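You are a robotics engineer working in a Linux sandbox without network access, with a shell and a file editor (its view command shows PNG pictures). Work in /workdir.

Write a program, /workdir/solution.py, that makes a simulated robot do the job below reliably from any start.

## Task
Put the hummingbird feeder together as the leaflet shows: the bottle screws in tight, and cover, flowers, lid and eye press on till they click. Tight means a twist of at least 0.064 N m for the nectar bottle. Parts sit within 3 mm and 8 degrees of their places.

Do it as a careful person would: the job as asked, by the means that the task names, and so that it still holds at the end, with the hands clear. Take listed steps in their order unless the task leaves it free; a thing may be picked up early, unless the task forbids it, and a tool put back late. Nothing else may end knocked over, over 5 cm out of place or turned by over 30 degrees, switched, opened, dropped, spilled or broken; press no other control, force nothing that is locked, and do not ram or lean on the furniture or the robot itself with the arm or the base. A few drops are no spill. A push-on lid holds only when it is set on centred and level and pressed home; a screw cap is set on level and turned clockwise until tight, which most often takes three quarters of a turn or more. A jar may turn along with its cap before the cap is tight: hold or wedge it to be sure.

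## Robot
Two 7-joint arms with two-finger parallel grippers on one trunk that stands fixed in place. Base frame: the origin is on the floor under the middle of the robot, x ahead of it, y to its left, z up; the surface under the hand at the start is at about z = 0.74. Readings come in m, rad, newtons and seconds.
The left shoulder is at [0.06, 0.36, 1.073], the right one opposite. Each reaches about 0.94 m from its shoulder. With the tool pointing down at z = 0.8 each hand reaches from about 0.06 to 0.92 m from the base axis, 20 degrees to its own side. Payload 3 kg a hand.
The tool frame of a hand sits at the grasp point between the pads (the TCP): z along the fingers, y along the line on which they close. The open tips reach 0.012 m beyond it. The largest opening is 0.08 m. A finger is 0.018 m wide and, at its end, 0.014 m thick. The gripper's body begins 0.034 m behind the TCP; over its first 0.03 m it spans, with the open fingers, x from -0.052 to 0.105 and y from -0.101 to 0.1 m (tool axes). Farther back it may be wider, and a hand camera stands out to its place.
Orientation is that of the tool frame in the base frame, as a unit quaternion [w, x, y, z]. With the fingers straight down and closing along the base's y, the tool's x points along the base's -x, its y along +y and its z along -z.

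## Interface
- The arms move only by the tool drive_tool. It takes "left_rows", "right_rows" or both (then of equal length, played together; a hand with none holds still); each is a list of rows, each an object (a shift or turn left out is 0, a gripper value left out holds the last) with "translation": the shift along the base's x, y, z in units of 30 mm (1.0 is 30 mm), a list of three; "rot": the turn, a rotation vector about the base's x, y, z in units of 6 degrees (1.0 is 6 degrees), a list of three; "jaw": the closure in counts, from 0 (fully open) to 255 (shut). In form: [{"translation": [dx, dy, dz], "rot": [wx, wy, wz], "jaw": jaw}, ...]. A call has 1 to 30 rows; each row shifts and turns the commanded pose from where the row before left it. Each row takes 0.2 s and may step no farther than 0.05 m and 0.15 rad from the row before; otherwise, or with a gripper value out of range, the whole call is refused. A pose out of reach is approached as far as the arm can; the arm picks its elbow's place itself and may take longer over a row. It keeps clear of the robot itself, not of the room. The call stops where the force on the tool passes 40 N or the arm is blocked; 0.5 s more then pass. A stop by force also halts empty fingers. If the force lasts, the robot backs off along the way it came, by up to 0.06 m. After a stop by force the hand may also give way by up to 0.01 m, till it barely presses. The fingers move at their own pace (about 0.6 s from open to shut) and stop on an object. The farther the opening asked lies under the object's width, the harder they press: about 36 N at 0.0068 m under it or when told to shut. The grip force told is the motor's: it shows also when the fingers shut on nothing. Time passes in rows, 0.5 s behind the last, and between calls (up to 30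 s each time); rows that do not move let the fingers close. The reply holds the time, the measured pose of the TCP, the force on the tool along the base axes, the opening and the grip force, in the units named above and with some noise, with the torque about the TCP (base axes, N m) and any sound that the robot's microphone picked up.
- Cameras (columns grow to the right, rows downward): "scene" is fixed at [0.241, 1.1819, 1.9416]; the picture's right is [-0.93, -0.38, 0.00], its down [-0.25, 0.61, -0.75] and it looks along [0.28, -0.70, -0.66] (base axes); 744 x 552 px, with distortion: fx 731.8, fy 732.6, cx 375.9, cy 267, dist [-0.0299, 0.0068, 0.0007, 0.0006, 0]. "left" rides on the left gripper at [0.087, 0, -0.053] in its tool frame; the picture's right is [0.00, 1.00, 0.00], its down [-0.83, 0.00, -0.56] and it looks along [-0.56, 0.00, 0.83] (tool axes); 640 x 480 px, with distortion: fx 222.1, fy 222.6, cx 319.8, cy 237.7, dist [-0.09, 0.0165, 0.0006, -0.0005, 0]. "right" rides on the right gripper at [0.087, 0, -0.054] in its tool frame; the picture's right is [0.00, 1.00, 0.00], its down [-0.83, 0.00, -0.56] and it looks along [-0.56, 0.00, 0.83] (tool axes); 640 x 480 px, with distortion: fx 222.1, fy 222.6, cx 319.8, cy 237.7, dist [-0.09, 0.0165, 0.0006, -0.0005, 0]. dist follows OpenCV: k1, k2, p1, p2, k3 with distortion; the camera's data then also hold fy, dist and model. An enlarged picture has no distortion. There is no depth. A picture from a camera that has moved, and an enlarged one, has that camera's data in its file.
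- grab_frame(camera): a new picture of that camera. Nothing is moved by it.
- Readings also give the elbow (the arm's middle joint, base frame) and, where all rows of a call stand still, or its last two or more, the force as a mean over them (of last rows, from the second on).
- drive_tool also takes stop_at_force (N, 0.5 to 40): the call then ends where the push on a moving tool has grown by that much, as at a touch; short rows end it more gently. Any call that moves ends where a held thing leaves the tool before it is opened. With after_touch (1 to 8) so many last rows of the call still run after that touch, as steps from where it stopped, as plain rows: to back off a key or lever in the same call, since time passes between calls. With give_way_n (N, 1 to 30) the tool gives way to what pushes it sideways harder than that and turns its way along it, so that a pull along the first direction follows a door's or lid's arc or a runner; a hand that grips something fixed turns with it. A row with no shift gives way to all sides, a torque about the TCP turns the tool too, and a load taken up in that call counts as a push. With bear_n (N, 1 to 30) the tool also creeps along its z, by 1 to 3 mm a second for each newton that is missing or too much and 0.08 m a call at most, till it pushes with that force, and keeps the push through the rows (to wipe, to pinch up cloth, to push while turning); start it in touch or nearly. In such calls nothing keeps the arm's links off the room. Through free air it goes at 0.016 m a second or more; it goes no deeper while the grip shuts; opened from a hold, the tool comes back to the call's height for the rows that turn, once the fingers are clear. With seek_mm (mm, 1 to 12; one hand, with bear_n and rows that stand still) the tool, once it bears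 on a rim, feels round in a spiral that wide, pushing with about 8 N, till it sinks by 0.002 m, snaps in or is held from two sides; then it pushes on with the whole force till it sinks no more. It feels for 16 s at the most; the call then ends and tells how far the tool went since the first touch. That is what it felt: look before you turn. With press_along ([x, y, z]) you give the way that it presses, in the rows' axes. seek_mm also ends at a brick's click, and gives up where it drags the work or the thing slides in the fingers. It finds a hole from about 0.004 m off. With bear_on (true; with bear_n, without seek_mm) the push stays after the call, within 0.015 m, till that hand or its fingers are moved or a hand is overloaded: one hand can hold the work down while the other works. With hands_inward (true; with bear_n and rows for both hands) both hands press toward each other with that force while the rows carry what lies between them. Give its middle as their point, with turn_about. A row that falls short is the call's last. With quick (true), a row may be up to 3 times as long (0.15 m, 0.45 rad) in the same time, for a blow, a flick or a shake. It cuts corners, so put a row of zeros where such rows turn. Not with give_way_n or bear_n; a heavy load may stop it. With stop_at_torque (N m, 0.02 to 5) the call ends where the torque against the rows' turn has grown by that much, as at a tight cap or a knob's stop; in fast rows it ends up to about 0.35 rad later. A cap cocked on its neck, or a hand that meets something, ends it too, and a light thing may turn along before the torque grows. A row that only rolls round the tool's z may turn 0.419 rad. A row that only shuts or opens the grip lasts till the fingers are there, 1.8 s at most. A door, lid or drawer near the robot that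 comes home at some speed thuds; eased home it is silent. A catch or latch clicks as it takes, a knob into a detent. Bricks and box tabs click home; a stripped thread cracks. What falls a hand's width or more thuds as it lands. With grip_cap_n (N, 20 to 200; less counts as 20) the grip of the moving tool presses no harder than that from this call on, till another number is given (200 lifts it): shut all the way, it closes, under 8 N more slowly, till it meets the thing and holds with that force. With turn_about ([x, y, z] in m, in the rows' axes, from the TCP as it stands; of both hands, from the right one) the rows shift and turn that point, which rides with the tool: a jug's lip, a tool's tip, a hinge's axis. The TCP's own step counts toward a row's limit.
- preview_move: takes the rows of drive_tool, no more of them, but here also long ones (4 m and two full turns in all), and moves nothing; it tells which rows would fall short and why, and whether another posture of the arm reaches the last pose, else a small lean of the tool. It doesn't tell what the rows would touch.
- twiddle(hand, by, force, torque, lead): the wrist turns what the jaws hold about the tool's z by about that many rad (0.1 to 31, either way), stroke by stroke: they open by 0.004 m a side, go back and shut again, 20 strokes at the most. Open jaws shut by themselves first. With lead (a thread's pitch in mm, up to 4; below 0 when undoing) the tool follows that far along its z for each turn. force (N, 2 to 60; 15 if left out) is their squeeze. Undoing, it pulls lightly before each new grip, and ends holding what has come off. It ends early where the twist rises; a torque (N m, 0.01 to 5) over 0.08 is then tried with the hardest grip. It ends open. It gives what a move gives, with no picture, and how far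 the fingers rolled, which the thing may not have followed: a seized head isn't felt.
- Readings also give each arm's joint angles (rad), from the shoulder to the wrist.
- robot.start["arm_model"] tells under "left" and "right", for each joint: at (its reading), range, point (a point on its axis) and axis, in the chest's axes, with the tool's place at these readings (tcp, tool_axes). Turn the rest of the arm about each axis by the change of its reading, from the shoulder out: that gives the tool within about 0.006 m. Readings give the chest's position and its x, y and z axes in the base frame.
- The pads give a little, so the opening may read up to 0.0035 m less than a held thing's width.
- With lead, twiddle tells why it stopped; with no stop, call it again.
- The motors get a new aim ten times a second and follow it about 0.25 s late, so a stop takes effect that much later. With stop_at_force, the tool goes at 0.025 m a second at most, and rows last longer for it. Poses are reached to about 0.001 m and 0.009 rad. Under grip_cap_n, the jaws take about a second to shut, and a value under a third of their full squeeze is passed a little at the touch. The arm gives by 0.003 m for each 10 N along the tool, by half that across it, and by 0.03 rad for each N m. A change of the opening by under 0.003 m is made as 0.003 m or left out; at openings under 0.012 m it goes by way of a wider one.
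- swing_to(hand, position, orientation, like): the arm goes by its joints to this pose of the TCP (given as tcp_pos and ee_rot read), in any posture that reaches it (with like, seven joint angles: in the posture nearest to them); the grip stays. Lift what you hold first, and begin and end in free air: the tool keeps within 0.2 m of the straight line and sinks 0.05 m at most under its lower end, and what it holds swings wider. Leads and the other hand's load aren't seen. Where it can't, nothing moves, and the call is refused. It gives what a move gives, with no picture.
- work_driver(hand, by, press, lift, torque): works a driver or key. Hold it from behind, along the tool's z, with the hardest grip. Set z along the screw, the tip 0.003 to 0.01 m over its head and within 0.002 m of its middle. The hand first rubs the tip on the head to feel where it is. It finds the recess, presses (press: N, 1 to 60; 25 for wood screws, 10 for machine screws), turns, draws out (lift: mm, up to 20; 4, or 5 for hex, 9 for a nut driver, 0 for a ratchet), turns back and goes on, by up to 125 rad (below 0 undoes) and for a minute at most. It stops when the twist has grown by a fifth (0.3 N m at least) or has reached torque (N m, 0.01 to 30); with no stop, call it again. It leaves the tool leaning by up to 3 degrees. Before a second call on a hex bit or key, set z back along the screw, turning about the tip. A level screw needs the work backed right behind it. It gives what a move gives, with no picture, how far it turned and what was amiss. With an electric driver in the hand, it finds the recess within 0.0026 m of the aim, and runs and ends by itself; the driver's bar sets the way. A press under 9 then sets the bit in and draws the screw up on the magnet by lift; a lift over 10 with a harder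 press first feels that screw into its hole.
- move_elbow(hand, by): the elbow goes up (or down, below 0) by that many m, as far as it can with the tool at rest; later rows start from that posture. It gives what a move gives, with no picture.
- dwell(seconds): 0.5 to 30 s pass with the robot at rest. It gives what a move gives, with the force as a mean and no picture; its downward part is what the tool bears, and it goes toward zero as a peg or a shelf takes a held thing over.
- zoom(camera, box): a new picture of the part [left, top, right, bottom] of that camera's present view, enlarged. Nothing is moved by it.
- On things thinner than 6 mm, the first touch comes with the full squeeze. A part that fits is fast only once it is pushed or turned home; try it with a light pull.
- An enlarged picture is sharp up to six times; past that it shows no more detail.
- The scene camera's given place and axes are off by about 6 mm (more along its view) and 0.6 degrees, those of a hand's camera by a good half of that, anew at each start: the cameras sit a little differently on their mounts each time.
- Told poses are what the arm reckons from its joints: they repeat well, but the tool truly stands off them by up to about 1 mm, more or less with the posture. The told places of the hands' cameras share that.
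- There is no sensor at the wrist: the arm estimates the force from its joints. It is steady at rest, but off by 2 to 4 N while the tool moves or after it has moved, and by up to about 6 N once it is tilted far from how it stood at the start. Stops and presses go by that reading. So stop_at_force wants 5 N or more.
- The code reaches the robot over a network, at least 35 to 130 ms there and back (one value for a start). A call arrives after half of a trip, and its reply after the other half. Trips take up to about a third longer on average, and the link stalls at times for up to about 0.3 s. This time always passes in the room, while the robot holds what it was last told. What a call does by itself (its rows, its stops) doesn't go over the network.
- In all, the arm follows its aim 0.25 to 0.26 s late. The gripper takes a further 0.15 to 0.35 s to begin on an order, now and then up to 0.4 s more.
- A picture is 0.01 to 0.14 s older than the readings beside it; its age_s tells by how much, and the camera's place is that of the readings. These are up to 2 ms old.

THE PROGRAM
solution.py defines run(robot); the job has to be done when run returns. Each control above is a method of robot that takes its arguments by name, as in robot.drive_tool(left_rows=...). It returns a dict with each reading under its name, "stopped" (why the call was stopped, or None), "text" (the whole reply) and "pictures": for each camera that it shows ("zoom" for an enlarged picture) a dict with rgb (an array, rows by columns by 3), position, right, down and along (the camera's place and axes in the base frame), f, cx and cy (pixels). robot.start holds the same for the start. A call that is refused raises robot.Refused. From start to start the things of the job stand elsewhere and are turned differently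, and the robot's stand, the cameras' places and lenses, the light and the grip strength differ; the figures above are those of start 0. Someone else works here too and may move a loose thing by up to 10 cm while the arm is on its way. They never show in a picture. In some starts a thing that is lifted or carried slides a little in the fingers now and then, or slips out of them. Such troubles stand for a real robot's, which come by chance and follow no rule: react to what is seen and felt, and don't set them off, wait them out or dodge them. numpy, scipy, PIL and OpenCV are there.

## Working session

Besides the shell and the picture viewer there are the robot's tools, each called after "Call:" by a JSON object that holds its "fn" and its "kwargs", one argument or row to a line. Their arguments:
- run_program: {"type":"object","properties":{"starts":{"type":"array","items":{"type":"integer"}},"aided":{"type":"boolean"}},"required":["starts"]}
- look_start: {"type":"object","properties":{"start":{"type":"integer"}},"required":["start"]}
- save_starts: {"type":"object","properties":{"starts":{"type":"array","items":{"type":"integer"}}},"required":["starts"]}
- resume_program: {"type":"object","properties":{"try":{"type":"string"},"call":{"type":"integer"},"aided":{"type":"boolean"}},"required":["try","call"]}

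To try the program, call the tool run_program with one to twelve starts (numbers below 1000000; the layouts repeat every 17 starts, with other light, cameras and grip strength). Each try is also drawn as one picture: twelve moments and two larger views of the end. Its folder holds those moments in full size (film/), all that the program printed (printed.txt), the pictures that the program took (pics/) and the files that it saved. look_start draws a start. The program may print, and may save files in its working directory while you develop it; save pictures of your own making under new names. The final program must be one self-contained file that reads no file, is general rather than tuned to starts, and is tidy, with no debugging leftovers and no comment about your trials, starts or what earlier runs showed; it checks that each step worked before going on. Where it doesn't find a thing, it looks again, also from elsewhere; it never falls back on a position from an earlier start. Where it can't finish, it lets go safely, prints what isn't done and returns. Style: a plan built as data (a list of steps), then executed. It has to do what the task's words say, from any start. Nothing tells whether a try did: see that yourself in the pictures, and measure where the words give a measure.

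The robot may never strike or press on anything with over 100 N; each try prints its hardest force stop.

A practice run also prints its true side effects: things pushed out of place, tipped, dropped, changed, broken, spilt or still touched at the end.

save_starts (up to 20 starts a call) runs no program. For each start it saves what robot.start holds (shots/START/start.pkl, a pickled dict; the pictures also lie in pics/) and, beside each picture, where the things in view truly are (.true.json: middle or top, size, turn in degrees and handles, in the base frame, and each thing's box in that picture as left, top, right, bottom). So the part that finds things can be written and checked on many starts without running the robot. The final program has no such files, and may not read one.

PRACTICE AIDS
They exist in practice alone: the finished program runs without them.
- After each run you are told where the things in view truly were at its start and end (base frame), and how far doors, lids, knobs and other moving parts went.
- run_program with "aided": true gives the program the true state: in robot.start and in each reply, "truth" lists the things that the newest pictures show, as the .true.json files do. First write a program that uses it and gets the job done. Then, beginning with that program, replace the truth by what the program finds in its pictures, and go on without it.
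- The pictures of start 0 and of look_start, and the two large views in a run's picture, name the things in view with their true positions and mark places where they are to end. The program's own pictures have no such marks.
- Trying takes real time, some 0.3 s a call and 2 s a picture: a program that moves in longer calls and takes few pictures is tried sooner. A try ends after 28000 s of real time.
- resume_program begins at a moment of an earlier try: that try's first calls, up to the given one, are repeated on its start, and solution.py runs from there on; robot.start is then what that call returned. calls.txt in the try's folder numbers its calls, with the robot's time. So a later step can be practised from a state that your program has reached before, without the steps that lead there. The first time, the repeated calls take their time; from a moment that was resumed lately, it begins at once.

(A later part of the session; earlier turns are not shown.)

```bash
cd /workdir/dev; wc -l p*.py hooks.py; cat build.py; cat hooks.py; cat p1_geom.py
```

```text
  225 p1_geom.py
  129 p2_parts.py
  195 p3_view.py
  280 p4_find.py
  271 p5_plan.py
  176 p6_arm.py
  532 p7_job.py
   87 hooks.py
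 1895 total
import sys
src=''.join(open(f'/workdir/dev/{f}.py').read() for f in ('p1_geom','p2_parts','p3_view','p4_find','p5_plan','p6_arm','p7_job'))
if 'final' not in sys.argv:
    src+=open('/workdir/dev/hooks.py').read()
    for a in sys.argv[1:]: src+='\n'+a+'\n'
open('/workdir/solution.py','w').write(src); compile(src,'solution.py','exec'); print(len(src.splitlines()),'lines')


# ======================= dev hooks
import time as _t, pickle as _pk, traceback as _tb
_G={'n':0,'job':None,'log':open('log.txt','w')}
def _log(*a):
    j=_G['job']; c=j.arm.readings['clock'] if j else 0
    print(f'[{c:6.1f}]',*a,file=_G['log'],flush=True)
def _f(v,k=1): return '('+' '.join(f'{x:.{k}f}' for x in np.ravel(v))+')'
def _shot(name,views,things,others=()):
    for v in views[:1]:
        im=np.ascontiguousarray(v.rgb).copy()
        for shape,pose,col in things:
            for u in trace(shape,pose,v,300,others)[2]: cv2.circle(im,(int(u[0]*16),int(u[1]*16)),14,col,-1,cv2.LINE_AA,4)
        _pk.dump([dict(jpg=cv2.imencode('.jpg',w.rgb,[1,92])[1],pose=w.pose,blocks=w.blocks,focal=w.focal,centre=w.centre,fit=things[0][1]) for w in views],open(f"v{_G['n']+1:03d}.pkl",'wb'))
        _G['n']+=1; cv2.putText(im,f"{_G['n']} {name}",(5,22),0,.7,(255,255,0),2)
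        cv2.imwrite(f"o{_G['n']:03d}.jpg",im[...,::-1],[cv2.IMWRITE_JPEG_QUALITY,85])
_locate=locate
def locate(kind,poses,views,spread,others=(),**k):
    r=_locate(kind,poses,views,spread,others,**k)
    if not _G.get('quiet'):
        d=r.pose[:3,3]-poses[len(poses)//2][:3,3]
        _shot(f'{kind.name} {r.support:.2f}',views,[(kind.shape,r.pose,(0,255,0))],others)
        _log(f"   #{_G['n']} locate {kind.name} n={len(poses)} sup={r.support:.2f} d={_f(d*1000)} at={_f(r.middle,4)} tilt={np.degrees(r.tilt):.1f} yaw={np.degrees(heading(r.pose[:3,0])):.0f}")
    return r
def _wrap(cls,name,before=None,after=None):
    f=getattr(cls,name)
    def g(self,*a,**k):
        if before: before(self,*a,**k)
        r=f(self,*a,**k)
        if after: after(r,self,*a,**k)
        return r
    g.__name__=name; setattr(cls,name,g)
def _call(r,self,control,**k):
    if 'tr' in _G: _G['tr'].append(f"{self.force[2]:.0f}N/{norm(self.force[:2]):.0f}@{(self.pose[2,3]*1000)%100:.1f}")
    if control=='zoom': _G['pic']=r['pictures']['zoom']
    if r.get('truth'):
        for t in r['truth']: _G.setdefault('truth',{})[t['name'],round(t['centre'][0],2),round(t['centre'][1],2)]=t
        _G['last']=r['truth']
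    if r.get('stopped') or r.get('heard'): _log('   !',control,self.side,(r.get('stopped') or '').split('hand): ')[-1][:45].replace('\n',' '),'heard',r.get('heard'),'p',_f(self.pose[:3,3],4),'F',_f(self.force),'gap',self.gap)
    if control=='preview_move' and 'every row is in reach' not in r['text']: _log('   preview:',r['text'][:300].replace('\n',' '))
    if control=='drive_tool' and 'bear_n' in k: _log('   bear',k['bear_n'],'p',_f(self.pose[:3,3],4),'F',_f(self.force),'Mz',self.twist)
_wrap(Arm,'call',after=_call)
_wrap(Arm,'feel',after=lambda r,s,p,*a,**k:_log(f'   feel short={r*1000:.1f}',_f((s.pose[:3,3]-p[:3,3])*1000),'F',_f(s.force)))
_wrap(Arm,'settle',after=lambda r,s,p,*a,**k:miss(s.pose,p)[0]>.0009 and _log(f'   settle left',_f((s.pose[:3,3]-p[:3,3])*1000),f'{np.degrees(miss(s.pose,p)[1]):.2f}'))
0 and _wrap(Arm,'unload',before=lambda s,i:_log('   unload F',_f(s.force),'idle',_f(i),'p',_f(s.pose[:3,3],4)),after=lambda r,s,i:_log('      ->',_f(s.force),'p',_f(s.pose[:3,3],4)))
def _pu(s,e): _G['tr']=[]
_wrap(Arm,'push',_pu,lambda r,s,e:_log('   push',' '.join(_G.pop('tr')),'clicked',e()))
_wrap(Arm,'calibrate',after=lambda r,s:_log('calibrated',s.side,s.calibrated))
def _init(r,s,robot): _G['job']=s
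_wrap(Job,'__init__',after=_init)
def _ph(r,s):
    _pk.dump([dict(jpg=cv2.imencode('.jpg',w.rgb,[1,92])[1],pose=w.pose,blocks=w.blocks,focal=w.focal,centre=w.centre,fit=k) for k in (0,1) for w in r[k]],open(f"v{900+s.surveys}.pkl",'wb'))
_wrap(Job,'photograph_table',after=_ph)
_gather=gather
def gather(kinds,o,v,known,*a):
    r=_gather(kinds,o,v,known,*a); m=sum(k.count-sum(t.kind is k for t in known+r) for k in kinds)
    if m: _log('   missing',m,[k.name for k in kinds])
    return r
def _sv0(s,step): _G['quiet']=True; _log('survey')
def _sv1(r,s,step):
    _G['quiet']=False; _log('  found',[(t.kind.name[:6],_f(t.middle[:2],3),round(np.degrees(t.tilt)),round(float(t.support),2)) for t in s.things])
_wrap(Job,'survey',_sv0,_sv1)
def _tk(s,part,plan):
    t=[np.degrees(angle_between(p[:3,2],-UP))*(1 if p[2,0]>0 else -1) for p in (plan.take,plan.put)]
    _log(f'take {part.kind.name} at {_f(part.middle,3)} tilt {np.degrees(part.tilt):.0f} {plan.side} score {plan.score:.1f} tilts {_f(t,0)} w={plan.width} goal {_f(plan.goal[:3,3],3)} {np.degrees(angle_between(plan.goal[:3,2],UP)):.0f}')
_wrap(Job,'take',_tk,lambda r,s,p,pl:_log('   hold',None if r is None else _f(r[:3,3]*1000),'gap',s.arm.gap))
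_look_at=Arm.look_at
def look_at(self,*a):
    _G['view']=_look_at(self,*a); return _G['view']
Arm.look_at=look_at
def _sh(r,s,part,hold):
    m=refine(part.kind.shape,part.pose,[_G['view']],(.01,)*6,(0.3,))
    _shot(f'held {m.support:.2f}',[_G['view']],[(part.kind.shape,part.pose,(0,255,0))])
    _log(f"   #{_G['n']} held sup={m.support:.2f} d={_f((spot(r,part.kind.shape.middle)-spot(hold,part.kind.shape.middle))*1000)} rot={_f(np.degrees(Rotation.from_matrix(r[:3,:3]@hold[:3,:3].T).as_rotvec()))}")
_wrap(Job,'sight_held',after=_sh)
_print=print
def print(*a,**k):
    if 'file' in k: return _print(*a,**k)
    _log('##',*a)
    if not str(a[0]).startswith('done'): _print(f"[{_G['job'].arm.readings['clock']:.0f}]",*a)
_run=run
def run(robot):
    t0=_t.time()
    try: _run(robot)
    except Exception: _log(_tb.format_exc()); _print(_tb.format_exc()[-700:])
    _print('real',round(_t.time()-t0),'cpu',round(_t.process_time()),'sim',_G['job'].arm.readings['clock'])
import functools
import itertools
from dataclasses import dataclass, replace

import cv2
import numpy as np
from scipy.spatial import KDTree
from scipy.spatial.transform import Rotation

MM = 0.001
DEG = np.pi / 180
UP = np.array([0.0, 0.0, 1.0])
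EYE3 = np.eye(3)
DOWN = np.diag([-1.0, 1.0, -1.0])  # fingers down, closing along y, camera towards the robot
SIDES = ("left", "right")
TABLE = 0.74


class Setback(Exception):
    """A step did not work out; looking again and trying anew may help."""


# ---------------------------------------------------------------- geometry

def turn(vector):
    """Rotation matrices from rotation vectors."""
    vector = np.asarray(vector, float)
    return Rotation.from_rotvec(vector.reshape(-1, 3)).as_matrix().reshape(vector.shape + (3,))


def about(axis, angle):
    return turn(np.multiply.outer(angle, np.asarray(axis, float)))


def frame(rotation=EYE3, place=(0.0, 0.0, 0.0)):
    """4 x 4 poses; both arguments may be stacks."""
    rotation, place = np.asarray(rotation, float), np.asarray(place, float)
    pose = np.zeros(np.broadcast_shapes(rotation.shape[:-2], place.shape[:-1]) + (4, 4))
    pose[..., :3, :3], pose[..., :3, 3], pose[..., 3, 3] = rotation, place, 1.0
    return pose


def shifted(pose, shift):
    return frame(pose[..., :3, :3], pose[..., :3, 3] + shift)


def inverse(pose):
    return np.linalg.inv(pose)


def apply(pose, points):
    return points @ np.swapaxes(pose[..., :3, :3], -1, -2) + pose[..., None, :3, 3]


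def spot(pose, point):
    return pose[..., :3, :3] @ np.asarray(point, float) + pose[..., :3, 3]


def norm(vectors):
    return np.linalg.norm(vectors, axis=-1)


def unit(vectors):
    return vectors / (norm(vectors)[..., None] + 1e-12)


def dot(a, b):
    return np.sum(a * b, axis=-1)


def angle_between(a, b):
    return np.arctan2(norm(np.cross(a, b)), dot(a, b))


def wrap(angle, period=2 * np.pi):
    return (angle + period / 2) % period - period / 2


def heading(vector):
    return np.arctan2(vector[..., 1], vector[..., 0])


def level(angle):
    """Horizontal unit vectors."""
    return np.stack([np.cos(angle), np.sin(angle), np.zeros_like(angle)], -1)


def swing(a, b):
    """The shortest rotation vector that takes direction a to direction b."""
    return unit(np.cross(a, b)) * angle_between(a, b)[..., None]


def grid(*axes):
    return np.stack(np.meshgrid(*axes, indexing="ij"), -1).reshape(-1, len(axes))


def thinned(points, spacing):
    """One of the points from each cube of this size."""
    return points[np.unique(np.floor(points / spacing).astype(int) @ [1, 2 ** 12, 2 ** 24], return_index=True)[1]]


# ---------------------------------------------------------------- shapes

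class Piece:
    """A profile of (radius, height) in mm, swept round the z axis of `at`.

    The profile runs with the material on its left. `lobes` gives it five petals, `marks`
    are profile points that always show as a ring; a `hole` is cut from the pieces before it
    and shows only its marks.
    """

    CELL = 0.1

    def __init__(self, profile, sides=48, at=np.eye(4), lobes=0.0, marks=(), hole=False):
        profile = np.array(profile, float)
        self.sides, self.lobes, self.hole, self.into = sides, lobes, hole, inverse(at)
        angles = np.arange(sides) * 2 * np.pi / sides
        rim = level(angles) * (1 + lobes * np.cos(5 * angles))[:, None]
        corner = apply(at, (profile[:, :1, None] * rim + profile[:, 1:, None] * UP) * MM)
        self.corner, beside = corner, np.roll(corner, -1, 1)
        normal = unit(np.cross(beside[1:] - corner[:-1], corner[1:] - beside[:-1]) / MM ** 2)
        closed = np.allclose(profile[0], profile[-1])
        below = np.concatenate([normal[-1:] if closed else normal[:1], normal[:-1]])
        marked = np.isin(np.arange(len(normal)), marks).repeat(sides)
        self.start = np.concatenate([corner[:-1], corner[:-1]]).reshape(-1, 3)
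        self.end = np.concatenate([beside[:-1], corner[1:]]).reshape(-1, 3)
        self.faces = np.stack([np.concatenate([normal, normal]).reshape(-1, 3),
                               np.concatenate([below, np.roll(normal, 1, 1)]).reshape(-1, 3)], 1)
        self.crease = dot(self.faces[:, 0], self.faces[:, 1]) < np.cos(38 * DEG)
        self.crease[:len(marked)] |= marked
        if hole:
            self.start, self.end, self.faces, self.crease = (
                edges[:len(marked)][marked] for edges in (self.start, self.end, self.faces, self.crease))
        self.floor = profile[:, 1].min() - 1
        cells = np.round((profile - [0, self.floor]) / self.CELL).astype(np.int32)
        self.section = np.zeros(cells.max(0)[::-1] + 10, np.uint8)
        cv2.fillPoly(self.section, [cells], 1)
        self.section = (cv2.dilate if hole else cv2.erode)(self.section, np.ones((5, 5)))

    def skin(self):
        """Points all over the surface, no more than 1.5 mm apart."""
        patches = []
        for low, high in zip(self.corner, self.corner[1:]):
            rows = int(norm(high - low).max() / (1.5 * MM)) + 2
            columns = int(max(norm(ring - np.roll(ring, 1, 0)).max() for ring in (low, high)) / (1.5 * MM)) + 2
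            rings = np.linspace(low, high, rows)
            patches.append(np.linspace(rings, np.roll(rings, 1, 1), columns).reshape(-1, 3))
        return np.concatenate(patches)

    def holds(self, points):
        local = apply(self.into, points) / MM
        radius = np.hypot(local[..., 0], local[..., 1])
        if self.lobes:
            radius /= 1 + self.lobes * np.cos(5 * heading(local))
        elif self.sides < 30:
            half = np.pi / self.sides
            radius *= np.cos(heading(local) % (2 * half) - half) / np.cos(half)
        rows, columns = self.section.shape
        row = np.clip((local[..., 2] - self.floor) / self.CELL, 0, rows - 1).astype(int)
        return self.section[row, np.minimum(radius / self.CELL, columns - 1).astype(int)] > 0


class Shape:
    """Pieces joined into one body, which can tell its outline from any viewpoint."""

    def __init__(self, pieces, step, clear=False):
        self.pieces, self.clear = pieces, clear
        start, end, faces, crease = (np.concatenate([getattr(piece, name) for piece in pieces])
                                     for name in ("start", "end", "faces", "crease"))
        length = norm(end - start)
        count = np.ceil(length / (step * MM) - 1e-3).astype(int)
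        self.edge = np.repeat(np.arange(len(count)), count)
        self.share = (np.arange(len(self.edge)) - (np.cumsum(count) - count)[self.edge] + 0.5) / count[self.edge]
        self.points = start[self.edge] + self.share[:, None] * (end - start)[self.edge]
        self.tangents = unit(end - start)[self.edge]
        self.lengths = (length / np.maximum(count, 1))[self.edge]
        self.faces, self.crease = faces[self.edge], crease[self.edge]
        low, high = self.points.min(0), self.points.max(0)
        self.middle, self.top = np.array([0, 0, (low[2] + high[2]) / 2]), high[2]
        self.radius = norm(self.points - self.middle).max()
        self.skin = thinned(np.concatenate([piece.skin() for piece in pieces if not piece.hole]), 1.2 * MM)

    def holds(self, points):
        inside = np.zeros(points.shape[:-1], bool)
        for piece in self.pieces:
            inside = inside & ~piece.holds(points) if piece.hole else inside | piece.holds(points)
        return inside

    def hides(self, points, eye):
        """Which points are hidden from the eye by this body (all in the body's frame)."""
        hidden = np.zeros(len(points), bool)
        ray = unit(eye - points)
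        nearest = dot(self.middle - points, ray)
        half = self.radius ** 2 - norm(points + ray * nearest[:, None] - self.middle) ** 2
        near = np.flatnonzero((half > 0) & (nearest > -self.radius))
        if len(near) and not self.clear:
            enter = np.maximum(nearest[near] - np.sqrt(half[near]), 0.4 * MM)
            leave = np.maximum(nearest[near] + np.sqrt(half[near]), enter)
            depth = enter[:, None] + (leave - enter)[:, None] * np.linspace(0, 1, 40) ** 1.6
            hidden[near] = self.holds(points[near, None] + ray[near, None] * depth[..., None]).any(1)
        return hidden

    def outline(self, eye, most):
        """Indices of up to `most` evenly spread points on the edges that show, and which are silhouette."""
        ray = unit(eye - self.points)
        facing = np.einsum("nij,nj->ni", self.faces, ray) > 0
        silhouette = facing[:, 0] != facing[:, 1]
        index = np.flatnonzero(silhouette | (self.crease & (facing[:, 0] | self.clear)))
        run = np.cumsum(self.lengths[index] * norm(np.cross(self.tangents[index], ray[index])))
        index = index[np.unique(np.searchsorted(run, (np.arange(most) + 0.5) / most * run[-1]))]
        index = index[~self.hides(self.points[index], eye)]
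        return index, silhouette[index]


def torus(radius, tube, sides, at):
    angles = np.linspace(0, 2 * np.pi, 13)
    return Piece(np.stack([radius + tube * np.cos(angles), tube * np.sin(angles)], 1), sides, at)


def box(x, y, z, at=np.eye(4)):
    """A block between the given (low, high) bounds in mm."""
    stretch = np.diag([(x[1] - x[0]) / 10, (y[1] - y[0]) / 10, 1.0]) @ about(UP, 45 * DEG)
    side = 10 / np.sqrt(2)
    return Piece([(0, z[0]), (side, z[0]), (side, z[1]), (0, z[1])], 4,
                 at @ frame(stretch, np.array([np.mean(x), np.mean(y), 0]) * MM))
```

```bash
cd /workdir/dev; cat p2_parts.py
```

```text
def unhidden(points, eye, shapes):
    """Which points none of the (shape, pose) hides from the eye."""
    seen = np.ones(len(points), bool)
    for shape, pose in shapes:
        into = inverse(pose)
        seen[seen] = ~shape.hides(apply(into, points[seen]), spot(into, eye))
    return seen


class Group:
    """Several (shape, pose) that are seen as one, with the interface of a Shape."""

    def __init__(self, members):
        first = members[0][0]
        self.members, self.middle, self.radius, self.clear = members, first.middle, first.radius, first.clear
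        self.points = np.concatenate([apply(pose, shape.points) for shape, pose in members])
        self.tangents = np.concatenate([shape.tangents @ pose[:3, :3].T for shape, pose in members])

    def outline(self, eye, most):
        indices, silhouettes, start = [], [], 0
        for number, (shape, pose) in enumerate(self.members):
            index, silhouette = shape.outline(spot(inverse(pose), eye), int(most * shape.radius / self.radius))
            seen = unhidden(self.points[start + index], eye, self.members[:number] + self.members[number + 1:])
            indices.append(start + index[seen])
            silhouettes.append(silhouette[seen])
            start += len(shape.points)
        return np.concatenate(indices), np.concatenate(silhouettes)


class Wire:
    """Straight edges that always show, with the interface of a Shape."""

    clear = False

    def __init__(self, edges, middle):
        share = np.linspace(0.12, 0.88, 9)[:, None]
        self.points = (edges[:, :1] + share * (edges[:, 1:] - edges[:, :1])).reshape(-1, 3)
        self.tangents, self.middle = unit(edges[:, 1] - edges[:, 0]).repeat(len(share), 0), middle

    def outline(self, eye, most):
        return np.arange(len(self.points)), np.ones(len(self.points), bool)


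def open_hand_edges():
    """The edges of the wide open hand that its own camera sees, in the tool frame."""
    finger = np.reshape([
        (7.4, 40.1, 10.9, 7.4, 48.8, 11.1), (8.9, 49.5, 7.6, 9.2, 49.5, -7.5),
        (8.6, 48.1, -5.8, -8.7, 48.1, -5.8), (-8.3, 47.3, -5.6, -7.6, 39.0, -5.7),
        (-8.8, 40.3, -6.8, -8.7, 40.1, 0.5), (9.1, 54.3, 8.2, 9.3, 54.4, -7.8),
        (9.4, 55.6, -6.0, 10.8, 65.2, -22.4), (10.8, 65.3, -22.9, 10.9, 65.2, -32.4),
        (-9.0, 48.4, -6.4, -9.9, 56.4, -20.3), (10.1, 52.2, -23.0, -7.3, 52.6, -22.8),
        (9.2, 48.3, -6.2, 10.7, 58.6, -24.1)], (-1, 2, 3))
    body = [[(15.05, y, -34.4), (15.05, y + 30, -34.4)] for y in (-45, -15, 15)]
    return np.concatenate([finger, finger * [1, -1, 1], body]) * MM


# ---------------------------------------------------------------- the things of the job

def fivefold(pose):
    return [frame(about(UP, k * 72 * DEG)) @ pose for k in range(5)]


def solid(*profile, **options):
    """A piece whose profile begins and ends on its axis."""
    return Piece([(0, profile[0][1]), *profile, (0, profile[-1][1])], **options)


def bore(radius, chamfer, top, bottom, x=0, y=0, at=np.eye(4)):
    return Piece([(radius + chamfer, top), (radius, top - chamfer), (radius, bottom), (0, bottom), (0, top)], 20,
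                 at @ frame(place=(x * MM, y * MM, 0)), marks=(0, 1), hole=True)


@dataclass(eq=False)
class Kind:
    """What is known of one kind of thing; its z axis points up in the finished feeder.

    `rests` are the (tilt, spin) in degrees in which it can lie, `period` is the turn about its axis
    after which it looks the same (0 if it is round) and `grips` are (width, low, high, off axis) in mm
    of the straight walls that the fingers may take.
    """
    name: str
    count: int
    colour: str
    shape: Shape
    rests: tuple = ((0, 0),)
    period: int = 0
    grips: tuple = ()
    tips: tuple = ()


BASIN = Kind("basin", 1, "red", Shape([
    solid((59, 0), (59.8, 1), (59.8, 27.6), (57.1, 27.6), (57.1, 4.6), (15.1, 4.6), (15.1, 10), (12.7, 10),
          (12.7, 4.6), sides=72),
    torus(84.4, 2.65, 20, frame(place=(0, 0, 4 * MM))),
    *[box((59, 84), (-2.4, 2.4), (3.2, 7.2), at) for at in fivefold(np.eye(4))]], 4),
    period=72, grips=((3, 14, 27.6, 58.5),))
COVER = Kind("cover", 1, "red", Shape([
    Piece([(8, 0), (55, 0), (55, 7), (60, 7), (60, 14), (21, 14), (21, 33.1), (16.9, 33.1), (15.4, 31.6),
           (15.4, 15.5), (8, 15.5), (8, 0)], 72),
    *[bore(4.25, 1, 14, 0, 43, at=at) for at in fivefold(np.eye(4))]], 4),
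    period=72, grips=((42, 15, 33, 0),))
VALVE = Kind("float valve", 1, "white", Shape([
    Piece([(0, 0), (10.4, 0), (11.75, 1.3), (11.75, 18.6), (0, 23)], 32)], 1.5),
    rests=((0, 0), (90, 0), (180, 0)), grips=((23.5, 1, 18.6, 0),))
FLOWER = Kind("flower", 5, "white", Shape([
    solid((3, 0), (4, 1), (4, 13.2), sides=24),
    solid((8.4, 13.1), (11.28, 15), (11.28, 21.1), sides=60, lobes=0.11),
    solid((5.2, 21.1), (5.2, 22), (4.6, 23.4), (3.2, 24), (1.5, 24), sides=24, marks=(5,))], 1),
    rests=((0, 0), (53, 36), (90, 36), (180, 0)), period=72, grips=((23, 14.8, 21.1, 0), (8, 0, 13, 0)),
    tips=((104, 36),))
BOTTLE = Kind("bottle", 1, "clear", Shape([
    solid((14.7, 0), (14.7, 15), (21, 15), (26, 27.5), (26, 115.5), (23, 115.5), marks=(6,))], 3, clear=True),
    rests=((0, 0), (90, 0), (180, 0)), grips=((52, 28, 115.5, 0), (29.4, 0, 15, 0)))
LID = Kind("lid", 1, "red", Shape([
    solid((22, 0), (22, 7.5), (26.8, 7.5), (26.8, 22.2), (5.2, 22.2), (4.3, 21.3), (4.3, 8), sides=64)], 2),
    rests=((0, 0), (90, 0), (180, 0)), grips=((53.6, 7.5, 22.2, 0),))
EYE = Kind("hanging eye", 1, "gold", Shape([
    solid((2.8, 0), (4, 1.2), (4, 12), (7.5, 12), (7.5, 26.8), sides=32),
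    torus(12, 2.4, 12, frame(about((0, 1, 0), 90 * DEG), (0, 0, 40.1 * MM)))], 1.2),
    rests=((100.5, 0),), period=180, grips=((15, 12, 26.8, 0),))
LONG_BOARD = Kind("long board", 1, "wood", Shape([
    box((-85, 85), (-55, 55), (0, 22)),
    *[bore(4.5, 0.5, 22, 8, x, y) for x in (-60, 0, 60) for y in (-28, 28)]], 5), period=180)
SQUARE_BOARD = Kind("square board", 1, "wood", Shape([
    box((-45, 45), (-45, 45), (0, 22)), bore(15.5, 0.5, 22, 4)], 4), period=90)
LEAFLET = Kind("leaflet", 1, "paper", Shape([
    box((0, 4), (-210, 210), (0, 325), frame(about((0, 1, 0), 36 * DEG), (0, 0, 2 * MM)))], 8), period=360)
```

```bash
cd /workdir/dev; cat p7_job.py
```

```text
# ---------------------------------------------------------------- the job

@dataclass
class Step:
    """One panel of the leaflet: a part, its seat in the frame of the part that takes it, and what to do.

    It sits the same after a turn of `period` degrees (0: any). It enters `depth` mm above its seat and may be
    let go at the heights `let_go` (mm) above it. `fingertips` is their opening (mm) for pressing it home.
    """
    title: str
    actions: tuple
    kind: Kind
    onto: Kind = None
    seat: np.ndarray = None
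    period: int = 0
    depth: float = 0
    let_go: tuple = (0,)
    fingertips: float = 0


def backed(pose, distance):
    return shifted(pose, -distance * pose[..., :3, 2])


def outlines(things):
    return [(thing.kind.shape, thing.pose) for thing in things]


class Job:
    """What is known of the table and the feeder so far, and the actions of the plan."""

    VIEWPOINTS = ((0.0, 0.0, 0.0), (-0.08, -0.09, -0.02), (0.05, 0.09, 0.0))

    def __init__(self, robot):
        readings, self.sounds = dict(robot.start), []
        self.arms = {side: Arm(robot, side, readings, self.sounds) for side in SIDES}
        self.arm = self.arms["left"]
        self.things, self.built = [], []
        self.part = self.overview = None
        self.surveys = self.misses = 0

    def others(self, *things):
        return [thing for thing in self.things if thing not in things]

    def relief(self, *without):
        return Relief(self.others(*without))

    def loose(self, kind=None):
        return [thing for thing in self.others(*self.built) if thing.kind.grips and kind in (None, thing.kind)]

    def member(self, kind):
        return next(thing for thing in self.built if thing.kind is kind)

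    def seat(self, step):
        return self.member(step.onto).pose @ step.seat

    def use(self, side):
        """The arm of this side, with the other one out of its way."""
        if self.arm.side != side or not self.things:
            self.arms["left" if side == "right" else "right"].park(self.relief())
        self.arm = self.arms[side]
        return self.arm

    # ---- looking

    def photograph_table(self):
        """Wide and close pictures of the whole table, from other viewpoints than the last time."""
        wide, close = [], []
        viewpoint = np.array(self.VIEWPOINTS[self.surveys % len(self.VIEWPOINTS)])
        self.surveys += 1
        for side, ys in (("left", (0.08, 0.28, 0.48)), ("right", (-0.12, -0.32, -0.52))):
            arm = self.use(side)
            arm.set_gap(0.08)
            offset = viewpoint * [1, arm.sign, 1]
            rotation = about(UP, -arm.sign * 90 * DEG) @ about((0, 1, 0), 18 * DEG) @ DOWN
            for y in ys:
                arm.travel(frame(rotation, offset + (0.7, y, 1.1) - rotation @ arm.mount[:3, 3]), self.relief())
                arm.call("dwell", seconds=0.5)
                if not arm.calibrated:
                    arm.calibrate()
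                middle = y + offset[1] - arm.sign * 0.03
                wide.append(arm.look(grid((0.47, 1.0), (middle - 0.17, middle + 0.17), [TABLE])))
                close += [arm.look(grid(xs, (middle - 0.12, middle + 0.12), [TABLE])) for xs in ((0.47, 0.79), (0.69, 1.0))]
        return wide, close

    def survey(self, step):
        """Find everything on the table anew, looking from elsewhere too if something is missing."""
        wide, views = [], []
        for least in (LIKELY, LIKELY - 0.04, LIKELY - 0.08):
            more_wide, close = self.photograph_table()
            wide, views = wide + more_wide, views + more_wide + close
            self.overview = Overview(wide)
            known = [find_leaflet(wide)]
            basins = gather([BASIN], self.overview, views, known, least)
            if not basins:
                continue
            if self.built:
                self.shift_feeder(self.built[0], basins[0].pose, BASIN.period)
                if any(thing.kind is FLOWER for thing in self.built):
                    cover = self.member(COVER)
                    self.fit_feeder(cover, 360, best_views(views, COVER.shape, cover.middle))
            known += self.built or basins
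            for kinds in ([COVER], [LONG_BOARD], [SQUARE_BOARD], [LID], [EYE], [BOTTLE], [FLOWER, VALVE]):
                seated = [self.fit_in_seat(step, views)] if self.built and step.kind in kinds else []
                known += gather(kinds, self.overview, views, known, least, seated)
            self.things = known
            if all(sum(thing.kind is kind for thing in known) == kind.count for kind in PARTS):
                return

    def fit_in_seat(self, step, views):
        """The best fit of the step's part in its seat or a little above it."""
        seat = self.seat(step)
        return locate(step.kind, spun(seat, step.kind.period, 9), best_views(views, step.kind.shape, seat[:3, 3]),
                      2 * MM, outlines(self.built), rise=step.depth * MM, lean=2)

    def shift_feeder(self, member, pose, period):
        """Move all that is built along with one member that was seen at this pose."""
        top = UP * member.kind.shape.top
        pose = turned_like(frame(about(UP, heading(pose[:3, 0])), spot(pose, top) - top), member.pose, period)
        change = pose @ inverse(member.pose)
        for thing in self.built:
            thing.pose = change @ thing.pose

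    def seen_with(self, member):
        """One member of the feeder and those that help to tell where it is and how it is turned."""
        helpers = {COVER: (FLOWER,), BOTTLE: (COVER, FLOWER)}.get(member.kind, ())
        return [member] + [thing for thing in self.built if thing.kind in helpers]

    def fit_feeder(self, member, period, views, in_front=()):
        """Bring the feeder's place up to date from pictures of one member."""
        seen = self.seen_with(member)
        kind = replace(member.kind, shape=Group([(thing.kind.shape, inverse(member.pose) @ thing.pose) for thing in seen]))
        poses = shifted(spun(member.pose, period, 6), UP * (TABLE - self.built[0].pose[2, 3]))
        others = outlines([thing for thing in [*self.built, *in_front] if thing not in seen])
        fit = locate(kind, poses, views, 9 * MM, others, lean=0.3)
        if fit.support < LIKELY:
            raise Setback("the feeder is not where it was")
        self.shift_feeder(member, fit.pose, period)

    def sight_feeder(self, kind, *in_front):
        member = self.member(kind)
        view = self.arm.look_at(np.concatenate([thing.points for thing in self.seen_with(member)]), 8 * MM)
        self.fit_feeder(member, kind.period, [view], in_front)

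    def sight(self, part, spread):
        """Bring a loose part's pose up to date from a close look."""
        views, others = [self.arm.look_at(part.points, spread + 4 * MM)], screens(self.others(part), part.middle)
        floor = np.array([*part.middle[:2], max(self.relief(part).height(part.middle), TABLE)])
        fit = locate(part.kind, [resting(part.kind.shape, part.pose[:3, :3], floor)], views, spread, others)
        other = locate(part.kind, list(rest_poses(part.kind, floor)), views, spread + 4 * MM, others)
        if other.support > fit.support + 0.02:
            fit = other
        if fit.support < LIKELY:
            raise Setback(f"the {part.kind.name} is not where it was")
        part.pose = fit.pose if part.kind.period == 360 else turned_like(fit.pose, part.pose, part.kind.period)

    def sight_held(self, part, hold):
        """How a part really sits in the hand, which need not be as it was taken."""
        arm, shape = self.arm, part.kind.shape
        part.pose = arm.pose @ hold
        views, axes = [arm.look_at(part.points, 7 * MM)], arm.pose[:3, :3]
        spin = 8 * np.abs(hold[:3, 2]) * bool(part.kind.period)
        kept = refine(shape, part.pose, views, (1.5, 1, 0.7, *(spin + (1, 2, 1))), (2, 1.5, 1, 0.6, 0.4, 0.3), axes)
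        steps = np.arange(-7, 8) * 1.5 * MM
        swung = arm.pose @ frame(about((0, 1, 0), np.arange(-30, 31, 5) * DEG)) @ hold
        slid = max((refine(shape, pose, views, (3, 1, 3, *(spin + (1, 5, 1))), (2, 1.5, 1, 0.6, 0.4, 0.3), axes)
                    for pose in scan(shape, swung, grid(steps, [0], steps) @ axes.T, views, 1.5 * MM)),
                   key=lambda match: match.support)
        match = slid if slid.support > kept.support + 0.05 else kept
        if match.support < 0.35:
            raise Setback(f"the {part.kind.name} does not sit well in the hand")
        part.pose = match.pose
        return inverse(arm.pose) @ match.pose

    # ---- handling

    def opening(self, pose, width, relief):
        """How wide the fingers can open at this pose."""
        for gap in np.minimum(width + np.array([16, 11, 8]) * MM, 0.08):
            if relief.room(apply(pose, finger_points(gap)), 3 * MM) >= 3 * MM:
                return gap
        return width + PLAY

    def hover(self, pose, relief):
        """A pose over the given one at which the wide open hand has room."""
        points = apply(pose, np.concatenate([finger_points(0.08), HAND_BODY]))
        return shifted(pose, UP * max((relief.height(points, 6 * MM) + 8 * MM - points[:, 2]).max(), 0.02))

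    def take(self, part, plan):
        """Pick a part up and tell how it sits in the hand; None if it lies otherwise than the plan assumed."""
        arm, relief, grasp = self.use(plan.side), self.relief(part), inverse(part.pose) @ plan.take
        if arm.gap < 0.075:
            arm.set_gap(0.08)
        arm.travel(self.hover(backed(plan.take, 0.025), self.relief()), self.relief())
        self.sight(part, 6 * MM)
        take = part.pose @ grasp
        if miss(take, plan.take)[0] > 5 * MM or miss(take, plan.take)[1] > 9 * DEG:
            return None
        take = frame(turn(swing(take[:3, 2], plan.take[:3, 2])) @ take[:3, :3], take[:3, 3])
        arm.set_gap(self.opening(plan.take, plan.width, relief))
        arm.move(backed(take, 0.025), stride=0.02)
        arm.settle(backed(take, 0.025), 0.5 * MM)
        self.misses += 1
        if arm.feel(take) > 3 * MM:
            raise Setback(f"the fingers met something on their way to the {part.kind.name}")
        arm.settle(take, 0.8 * MM)
        arm.set_gap(0)
        if not -4 * MM < arm.gap - plan.width < 2.5 * MM:
            raise Setback(f"the fingers did not get the {part.kind.name}")
        self.misses = 0
        hold = inverse(arm.pose) @ part.pose
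        hold[1, 3] = inverse(grasp)[1, 3]
        return hold

    def carry(self, part, hold, pose):
        load = apply(hold, thinned(part.kind.shape.skin, 6 * MM))
        gap = self.arm.gap
        self.arm.travel(pose, self.relief(part), load)
        if abs(self.arm.gap - gap) > 3 * MM:
            raise Setback(f"the {part.kind.name} slipped")

    def release(self, part, hold, idle):
        arm = self.arm
        arm.unload(idle)
        part.pose = arm.pose @ hold
        arm.set_gap(self.opening(arm.pose, arm.gap + MM, self.relief(part)))
        away = backed(arm.pose, 0.028)
        arm.move(away, stride=0.01)
        arm.move(self.hover(away, self.relief()))
        arm.set_gap(0.08)

    def set_down(self, part, hold, pose):
        """Lower a held part onto the table with the tool at this pose, and let go."""
        self.carry(part, hold, shifted(pose, UP * 0.015))
        idle = self.arm.force
        self.arm.feel(shifted(pose, -UP * 0.5 * MM), stride=0.003)
        self.release(part, hold, idle)

    def insert(self, part, hold, plan, step, height):
        """Lower a held part into its seat, up to `height` above it, and let go."""
        arm, put = self.arm, plan.put
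        self.sounds.clear()
        for _ in range(5):
            hover = shifted(put, UP * ((step.depth + 20) * MM - height))
            self.carry(part, hold, hover)
            hold = self.sight_held(part, hold)
            self.sight_feeder(step.onto, part)
            last, put = put, shifted(turned_like(self.seat(step), put @ hold, step.period), UP * height) @ inverse(hold)
            if miss(put, last)[0] > 4 * MM or miss(put, last)[1] > 6 * DEG:
                continue
            arm.settle(shifted(put, UP * ((step.depth + 2.5) * MM - height)), 0.2 * MM)
            idle = arm.force
            if arm.feel(put, 7, 0.0025) + height < (step.depth - 3) * MM:
                return self.release(part, hold, idle)
            arm.unload(idle)
        raise Setback(f"the {part.kind.name} does not go in")

    def passable(self, part, plans, lift):
        """The first of the plans that its arm can follow."""
        for plan in plans:
            if self.use(plan.side).can_pass(backed(plan.take, 0.025), plan.take, shifted(plan.take, UP * lift),
                                            shifted(plan.put, UP * lift), plan.put):
                return plan
        self.misses += 2
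        raise Setback(f"no arm reaches the {part.kind.name}")

    def relocate(self, part, plans, finish=None):
        """Move a part by one of the plans: to a place on the table, or else as `finish` does it."""
        plan = self.passable(part, plans, 0.06)
        hold = self.take(part, plan)
        if hold is None:
            return
        taken, gap = self.arm.pose, self.arm.gap
        try:
            if finish:
                return finish(part, hold, plan)
            self.set_down(part, hold, plan.goal @ inverse(hold))
        except Setback:
            if abs(self.arm.gap - gap) < 3 * MM and self.arm.gap > MM:
                self.set_down(part, hold, taken)
            raise
        self.sight(part, 0.025)

    def clear_away(self, things, reserved=()):
        """Move one of these things to a free place; tells whether any of them could be taken."""
        for thing in things:
            plans = detours(Planner(thing, self.relief(thing)), [*self.others(thing), *reserved], self.overview)
            for first in plans:
                self.relocate(thing, itertools.chain([first], plans))
                return True
        return False

    def drag(self, part):
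        """Slide a part that the fingers cannot take to where they can."""
        relief = self.relief(part)
        plans = drags(part, relief, self.overview)[:12]
        plans.sort(key=lambda plan: not Planner(Thing(part.kind, plan.goal), relief).can_take())
        plan, arm, before = self.passable(part, plans, 0.0), self.arm, part.middle
        arm.travel(self.hover(backed(plan.take, 0.025), self.relief()), self.relief())
        self.sight(part, 6 * MM)
        start = shifted(plan.take, (part.middle - before) * [1, 1, 0])
        arm.set_gap(0)
        arm.move(shifted(start, UP * 0.012), stride=0.02)
        arm.settle(shifted(start, UP * 0.012), 0.5 * MM)
        arm.feel(shifted(start, -UP * 3 * MM), stride=0.003)
        arm.move(shifted(arm.pose, -UP * 4 / STIFFNESS))
        shift = plan.put[:3, 3] - plan.take[:3, 3]
        arm.move(shifted(arm.pose, shift), stride=0.005, stop_at_force=15)
        part.pose = shifted(part.pose, (arm.pose - start)[:3, 3] * [1, 1, 0])
        arm.move(self.hover(shifted(arm.pose, UP * 0.015), self.relief()), stride=0.015)
        self.sight(part, 0.03)

    def make_room(self, part):
        """Give the hand room at a part: take a neighbour away, or else drag the part out."""
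        near = [thing for thing in self.loose() if thing is not part and gaps(part.middle, 0.06, thing) < 0]
        if self.misses or not self.clear_away(thing for thing in near if Planner(part, self.relief(part, thing)).can_take()):
            self.drag(part)
        self.misses = 0

    # ---- the actions of the plan

    def stand_basin(self, step):
        """Get the basin to a clear place at which the arms can work on it."""
        for _ in range(12):
            if not self.loose(BASIN):
                raise Setback("the basin is not to be seen")
            basin = self.loose(BASIN)[0]
            if not self.advance_basin(basin):
                self.built = [basin]
                return
        raise Setback("the basin could not be brought to a clear place")

    def advance_basin(self, basin):
        """Make one move that brings the basin to a good site or clears that; tells whether there was one to make."""
        planner, loose = Planner(basin, self.relief(basin)), [thing for thing in self.loose() if thing is not basin]
        for site in building_sites(basin, self.others(basin), self.overview):
            there = norm((site - basin.middle)[:2]) < 0.008
            ghost = basin if there else Thing(BASIN, frame(basin.pose[:3, :3], site))
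            in_way = [thing for thing in loose if gaps(ghost.middle, BASIN.shape.radius, thing) < 4 * MM]
            if self.clear_away(riders(basin, loose) + in_way, [ghost]):
                return True
            plans = [] if there or in_way else planner.transfers(ghost.pose, 0)
            if plans:
                self.relocate(basin, spread_out(plans))
            if plans or there:
                return not there
        raise Setback("there is no place for the basin")

    def bring(self, step):
        """Get a part of the step's kind into its seat, by way of other places if need be."""
        for _ in range(12):
            seat = self.seat(step)
            parts = sorted(self.loose(step.kind), key=lambda part: norm(part.middle - seat[:3, 3]))
            if not parts:
                raise Setback(f"no {step.kind.name} is to be seen")
            self.part = parts[0]
            if norm((self.part.pose[:3, 3] - seat[:3, 3])[:2]) < 3 * MM and self.part.tilt < 12 * DEG:
                return
            self.advance(step, parts)
        raise Setback(f"the {step.kind.name} could not be brought to its seat")

    def advance(self, step, parts):
        """Make one move that brings one of the parts into its seat or nearer to that."""
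        goals = {height * MM: shifted(self.seat(step), UP * height * MM) for height in step.let_go}
        parts = [part for part in parts if not riders(part, self.others(part, *self.built))] or parts
        if self.clear_away(riders(parts[0], self.others(parts[0], *self.built))):
            return
        planners = [Planner(part, self.relief(part)) for part in parts if self.misses < 2]
        for (height, goal), planner in itertools.product(goals.items(), planners):
            plans = planner.transfers(goal, step.period)
            if plans:
                return self.relocate(planner.thing, spread_out(plans),
                                     functools.partial(self.insert, step=step, height=height))
        for planner in planners:
            plans = detours(planner, self.others(planner.thing), self.overview,
                            lambda onward: onward.transfers(goals[max(goals)], step.period))
            for first in plans:
                return self.relocate(planner.thing, itertools.chain([first], plans))
        self.make_room(parts[0])

    def come_over(self, step, grasp_depth, gap):
        """Bring the best arm over the seat, pointing straight down, and look at the feeder.

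        Tells the tool's pose at which the TCP is `grasp_depth` under the top of the seated part.
        """
        tcp, relief = (0, 0, step.kind.shape.top - grasp_depth), self.relief(self.part)
        poses = frame(about(UP, SPINS) @ DOWN, spot(self.seat(step), tcp))
        scores = {side: ease(poses, gap, relief) + rate(poses, np.ones(len(poses), bool), relief, side)
                  + 0.4 * (side == self.arm.side) for side in SIDES}
        side = max(scores, key=lambda side: scores[side].max())
        if not np.isfinite(scores[side].max()):
            raise Setback("no arm gets at the feeder from above")
        pose = poses[scores[side].argmax()]
        self.use(side).travel(shifted(pose, UP * (grasp_depth + 0.027 + step.depth * MM)), self.relief())
        self.sight_feeder(step.onto, self.part)
        return frame(pose[:3, :3], spot(self.seat(step), tcp))

    def press(self, step):
        """Push the part with the fingertips until it clicks."""
        if self.clicked():
            return
        pose, arm = self.come_over(step, -0.012, step.fingertips * MM), self.arm
        arm.set_gap(step.fingertips * MM)
        arm.settle(shifted(pose, UP * (step.depth + 3) * MM), 0.5 * MM)
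        arm.feel(pose, 8, 0.003)
        arm.push(self.clicked)
        arm.move(shifted(pose, UP * 0.03))
        if not self.clicked():
            raise Setback(f"the {step.kind.name} did not click")

    def clicked(self):
        return any("snap" in sound or "click" in sound for sound in self.sounds)

    def screw(self, step):
        """Turn the bottle clockwise from above, stroke by stroke, until it is tight."""
        pose, arm = self.come_over(step, 0.011, 0.07), self.arm
        posture = arm.posture(pose)
        pose = frame(about(UP, posture.yaw - posture.twist + 125 * DEG) @ DOWN, pose[:3, 3])
        if arm.gap < 0.075:
            arm.set_gap(0.08)
        arm.travel(frame(pose[:3, :3], arm.pose[:3, 3]), self.relief())
        arm.settle(shifted(pose, UP * 0.03), 0.5 * MM)
        if arm.feel(pose) > 3 * MM:
            raise Setback("the fingers met something on their way over the bottle")
        for _ in range(6):
            arm.settle(pose, 0.5 * MM)
            idle = arm.force
            arm.set_gap(0)
            if abs(arm.gap - 0.052) > 3 * MM:
                raise Setback("the fingers did not get the bottle")
            try:
                tight = any(self.turns_feeder_along() for _ in range(5))
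            finally:
                arm.unload(idle)
            arm.set_gap(0.07)
            if tight:
                arm.move(shifted(arm.pose, UP * 0.05))
                return
            pose = frame(pose[:3, :3], (*arm.pose[:2, 3], pose[2, 3]))
            back = arm.posture([arm.pose, pose]).yaw
            arm.drive([{"rot": [0, 0, float(back[1] - back[0]) / 14 / (6 * DEG)]}] * 14)
        raise Setback("the bottle does not get tight")

    def turns_feeder_along(self):
        """Turn the held bottle by 48 degrees, bearing down, and tell whether the feeder followed.

        Pressed onto the table so, the feeder stays put until the twist is several times what counts as tight.
        """
        cover = self.member(COVER)
        before = heading(cover.pose[:3, 0])
        self.arm.drive([{}] * 2 + [{"rot": [0, 0, -2]}] * 4, bear_n=15)
        self.sight_feeder(COVER)
        return abs(wrap(heading(cover.pose[:3, 0]) - before)) > 6 * DEG

    def check(self, step):
        """Make sure by looking that the part sits in its seat, and count it as built."""
        part = self.part
        part.pose = turned_like(self.seat(step), part.pose, step.period)
        if norm(self.arm.pose[:3, 3] - part.middle) < step.kind.shape.radius + 0.06:
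            self.sight_feeder(step.onto, part)
        else:
            self.come_over(step, -0.012, self.arm.gap)
        seat = self.seat(step)
        fit = self.fit_in_seat(step, [self.arm.look_at(part.points, 8 * MM)])
        if fit.support < 0.4 or norm(fit.middle - spot(seat, step.kind.shape.middle)) > 2.5 * MM or fit.tilt > 6 * DEG:
            raise Setback(f"the {step.kind.name} does not sit in its place")
        part.pose = frame(about(UP, heading(fit.pose[:3, 0])), seat[:3, 3]) if step.kind.period else seat
        self.built.append(part)

    def let_go(self):
        """Open the hand and lift it clear of whatever it was at."""
        arm = self.arm
        if arm.pose[2, 3] < 1.0:
            arm.set_gap(min(arm.gap + 0.008, 0.08))
            arm.move(backed(arm.pose, 0.025), stride=0.01)
            arm.move(self.hover(arm.pose, self.relief()))


def spread_out(plans):
    """The best plan, then ever less alike ones to fall back on."""
    return [plans[index] for index in (0, 1, 3, 7, 15, 31, 63, 127) if index < len(plans)]


PARTS = (BASIN, VALVE, COVER, FLOWER, BOTTLE, LID, EYE)
DROP_IN, PRESS_ON, SCREW_IN = (Job.bring, Job.check), (Job.bring, Job.press, Job.check), (Job.bring, Job.screw, Job.check)
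PLAN = [
    Step("stand the basin within reach", (Job.stand_basin,), BASIN),
    Step("set the float valve into the basin's ring", DROP_IN, VALVE, BASIN, frame(place=(0, 0, 4.6 * MM)), depth=5.4),
    Step("press the cover onto the basin", PRESS_ON, COVER, BASIN, frame(about(UP, 36 * DEG), (0, 0, 20 * MM)),
         period=72, depth=7.8, fingertips=30),
    *[Step(f"press flower {number} into the cover", PRESS_ON, FLOWER, COVER, seat, period=72, depth=11, let_go=(0, 5))
      for number, seat in enumerate(fivefold(frame(place=(43 * MM, 0, 3 * MM))), 1)],
    Step("screw the bottle in tight", SCREW_IN, BOTTLE, COVER, frame(place=(0, 0, 18.2 * MM)), depth=15, let_go=(6,)),
    Step("press the lid onto the bottle", PRESS_ON, LID, BOTTLE, frame(place=(0, 0, 108 * MM)), depth=7.5, fingertips=20),
    Step("press the eye into the lid", PRESS_ON, EYE, LID, frame(about(UP, 90 * DEG), (0, 0, 10.7 * MM)), period=36,
         depth=11.5, let_go=(2, 5, 8)),
]
ATTEMPTS = 6


def carry_out(job, step):
    """Try a step until it has worked, looking at the table anew after each setback."""
    job.sounds.clear()
    for attempt in range(ATTEMPTS):
        try:
            if attempt:
                job.let_go()
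            if attempt or not job.things:
                job.survey(step)
            for action in step.actions:
                action(job, step)
            return True
        except Setback as setback:
            print(f"setback: {setback}")
    return False


def run(robot):
    job, done = Job(robot), 0
    while done < len(PLAN) and carry_out(job, PLAN[done]):
        print(f"done: {PLAN[done].title}")
        done += 1
    for step in PLAN[done:]:
        print(f"NOT done: {step.title}")
    try:
        if done < len(PLAN):
            job.let_go()
        job.arm.park(job.relief())
    except Setback as setback:
        print(f"the hand could not be drawn back: {setback}")
```

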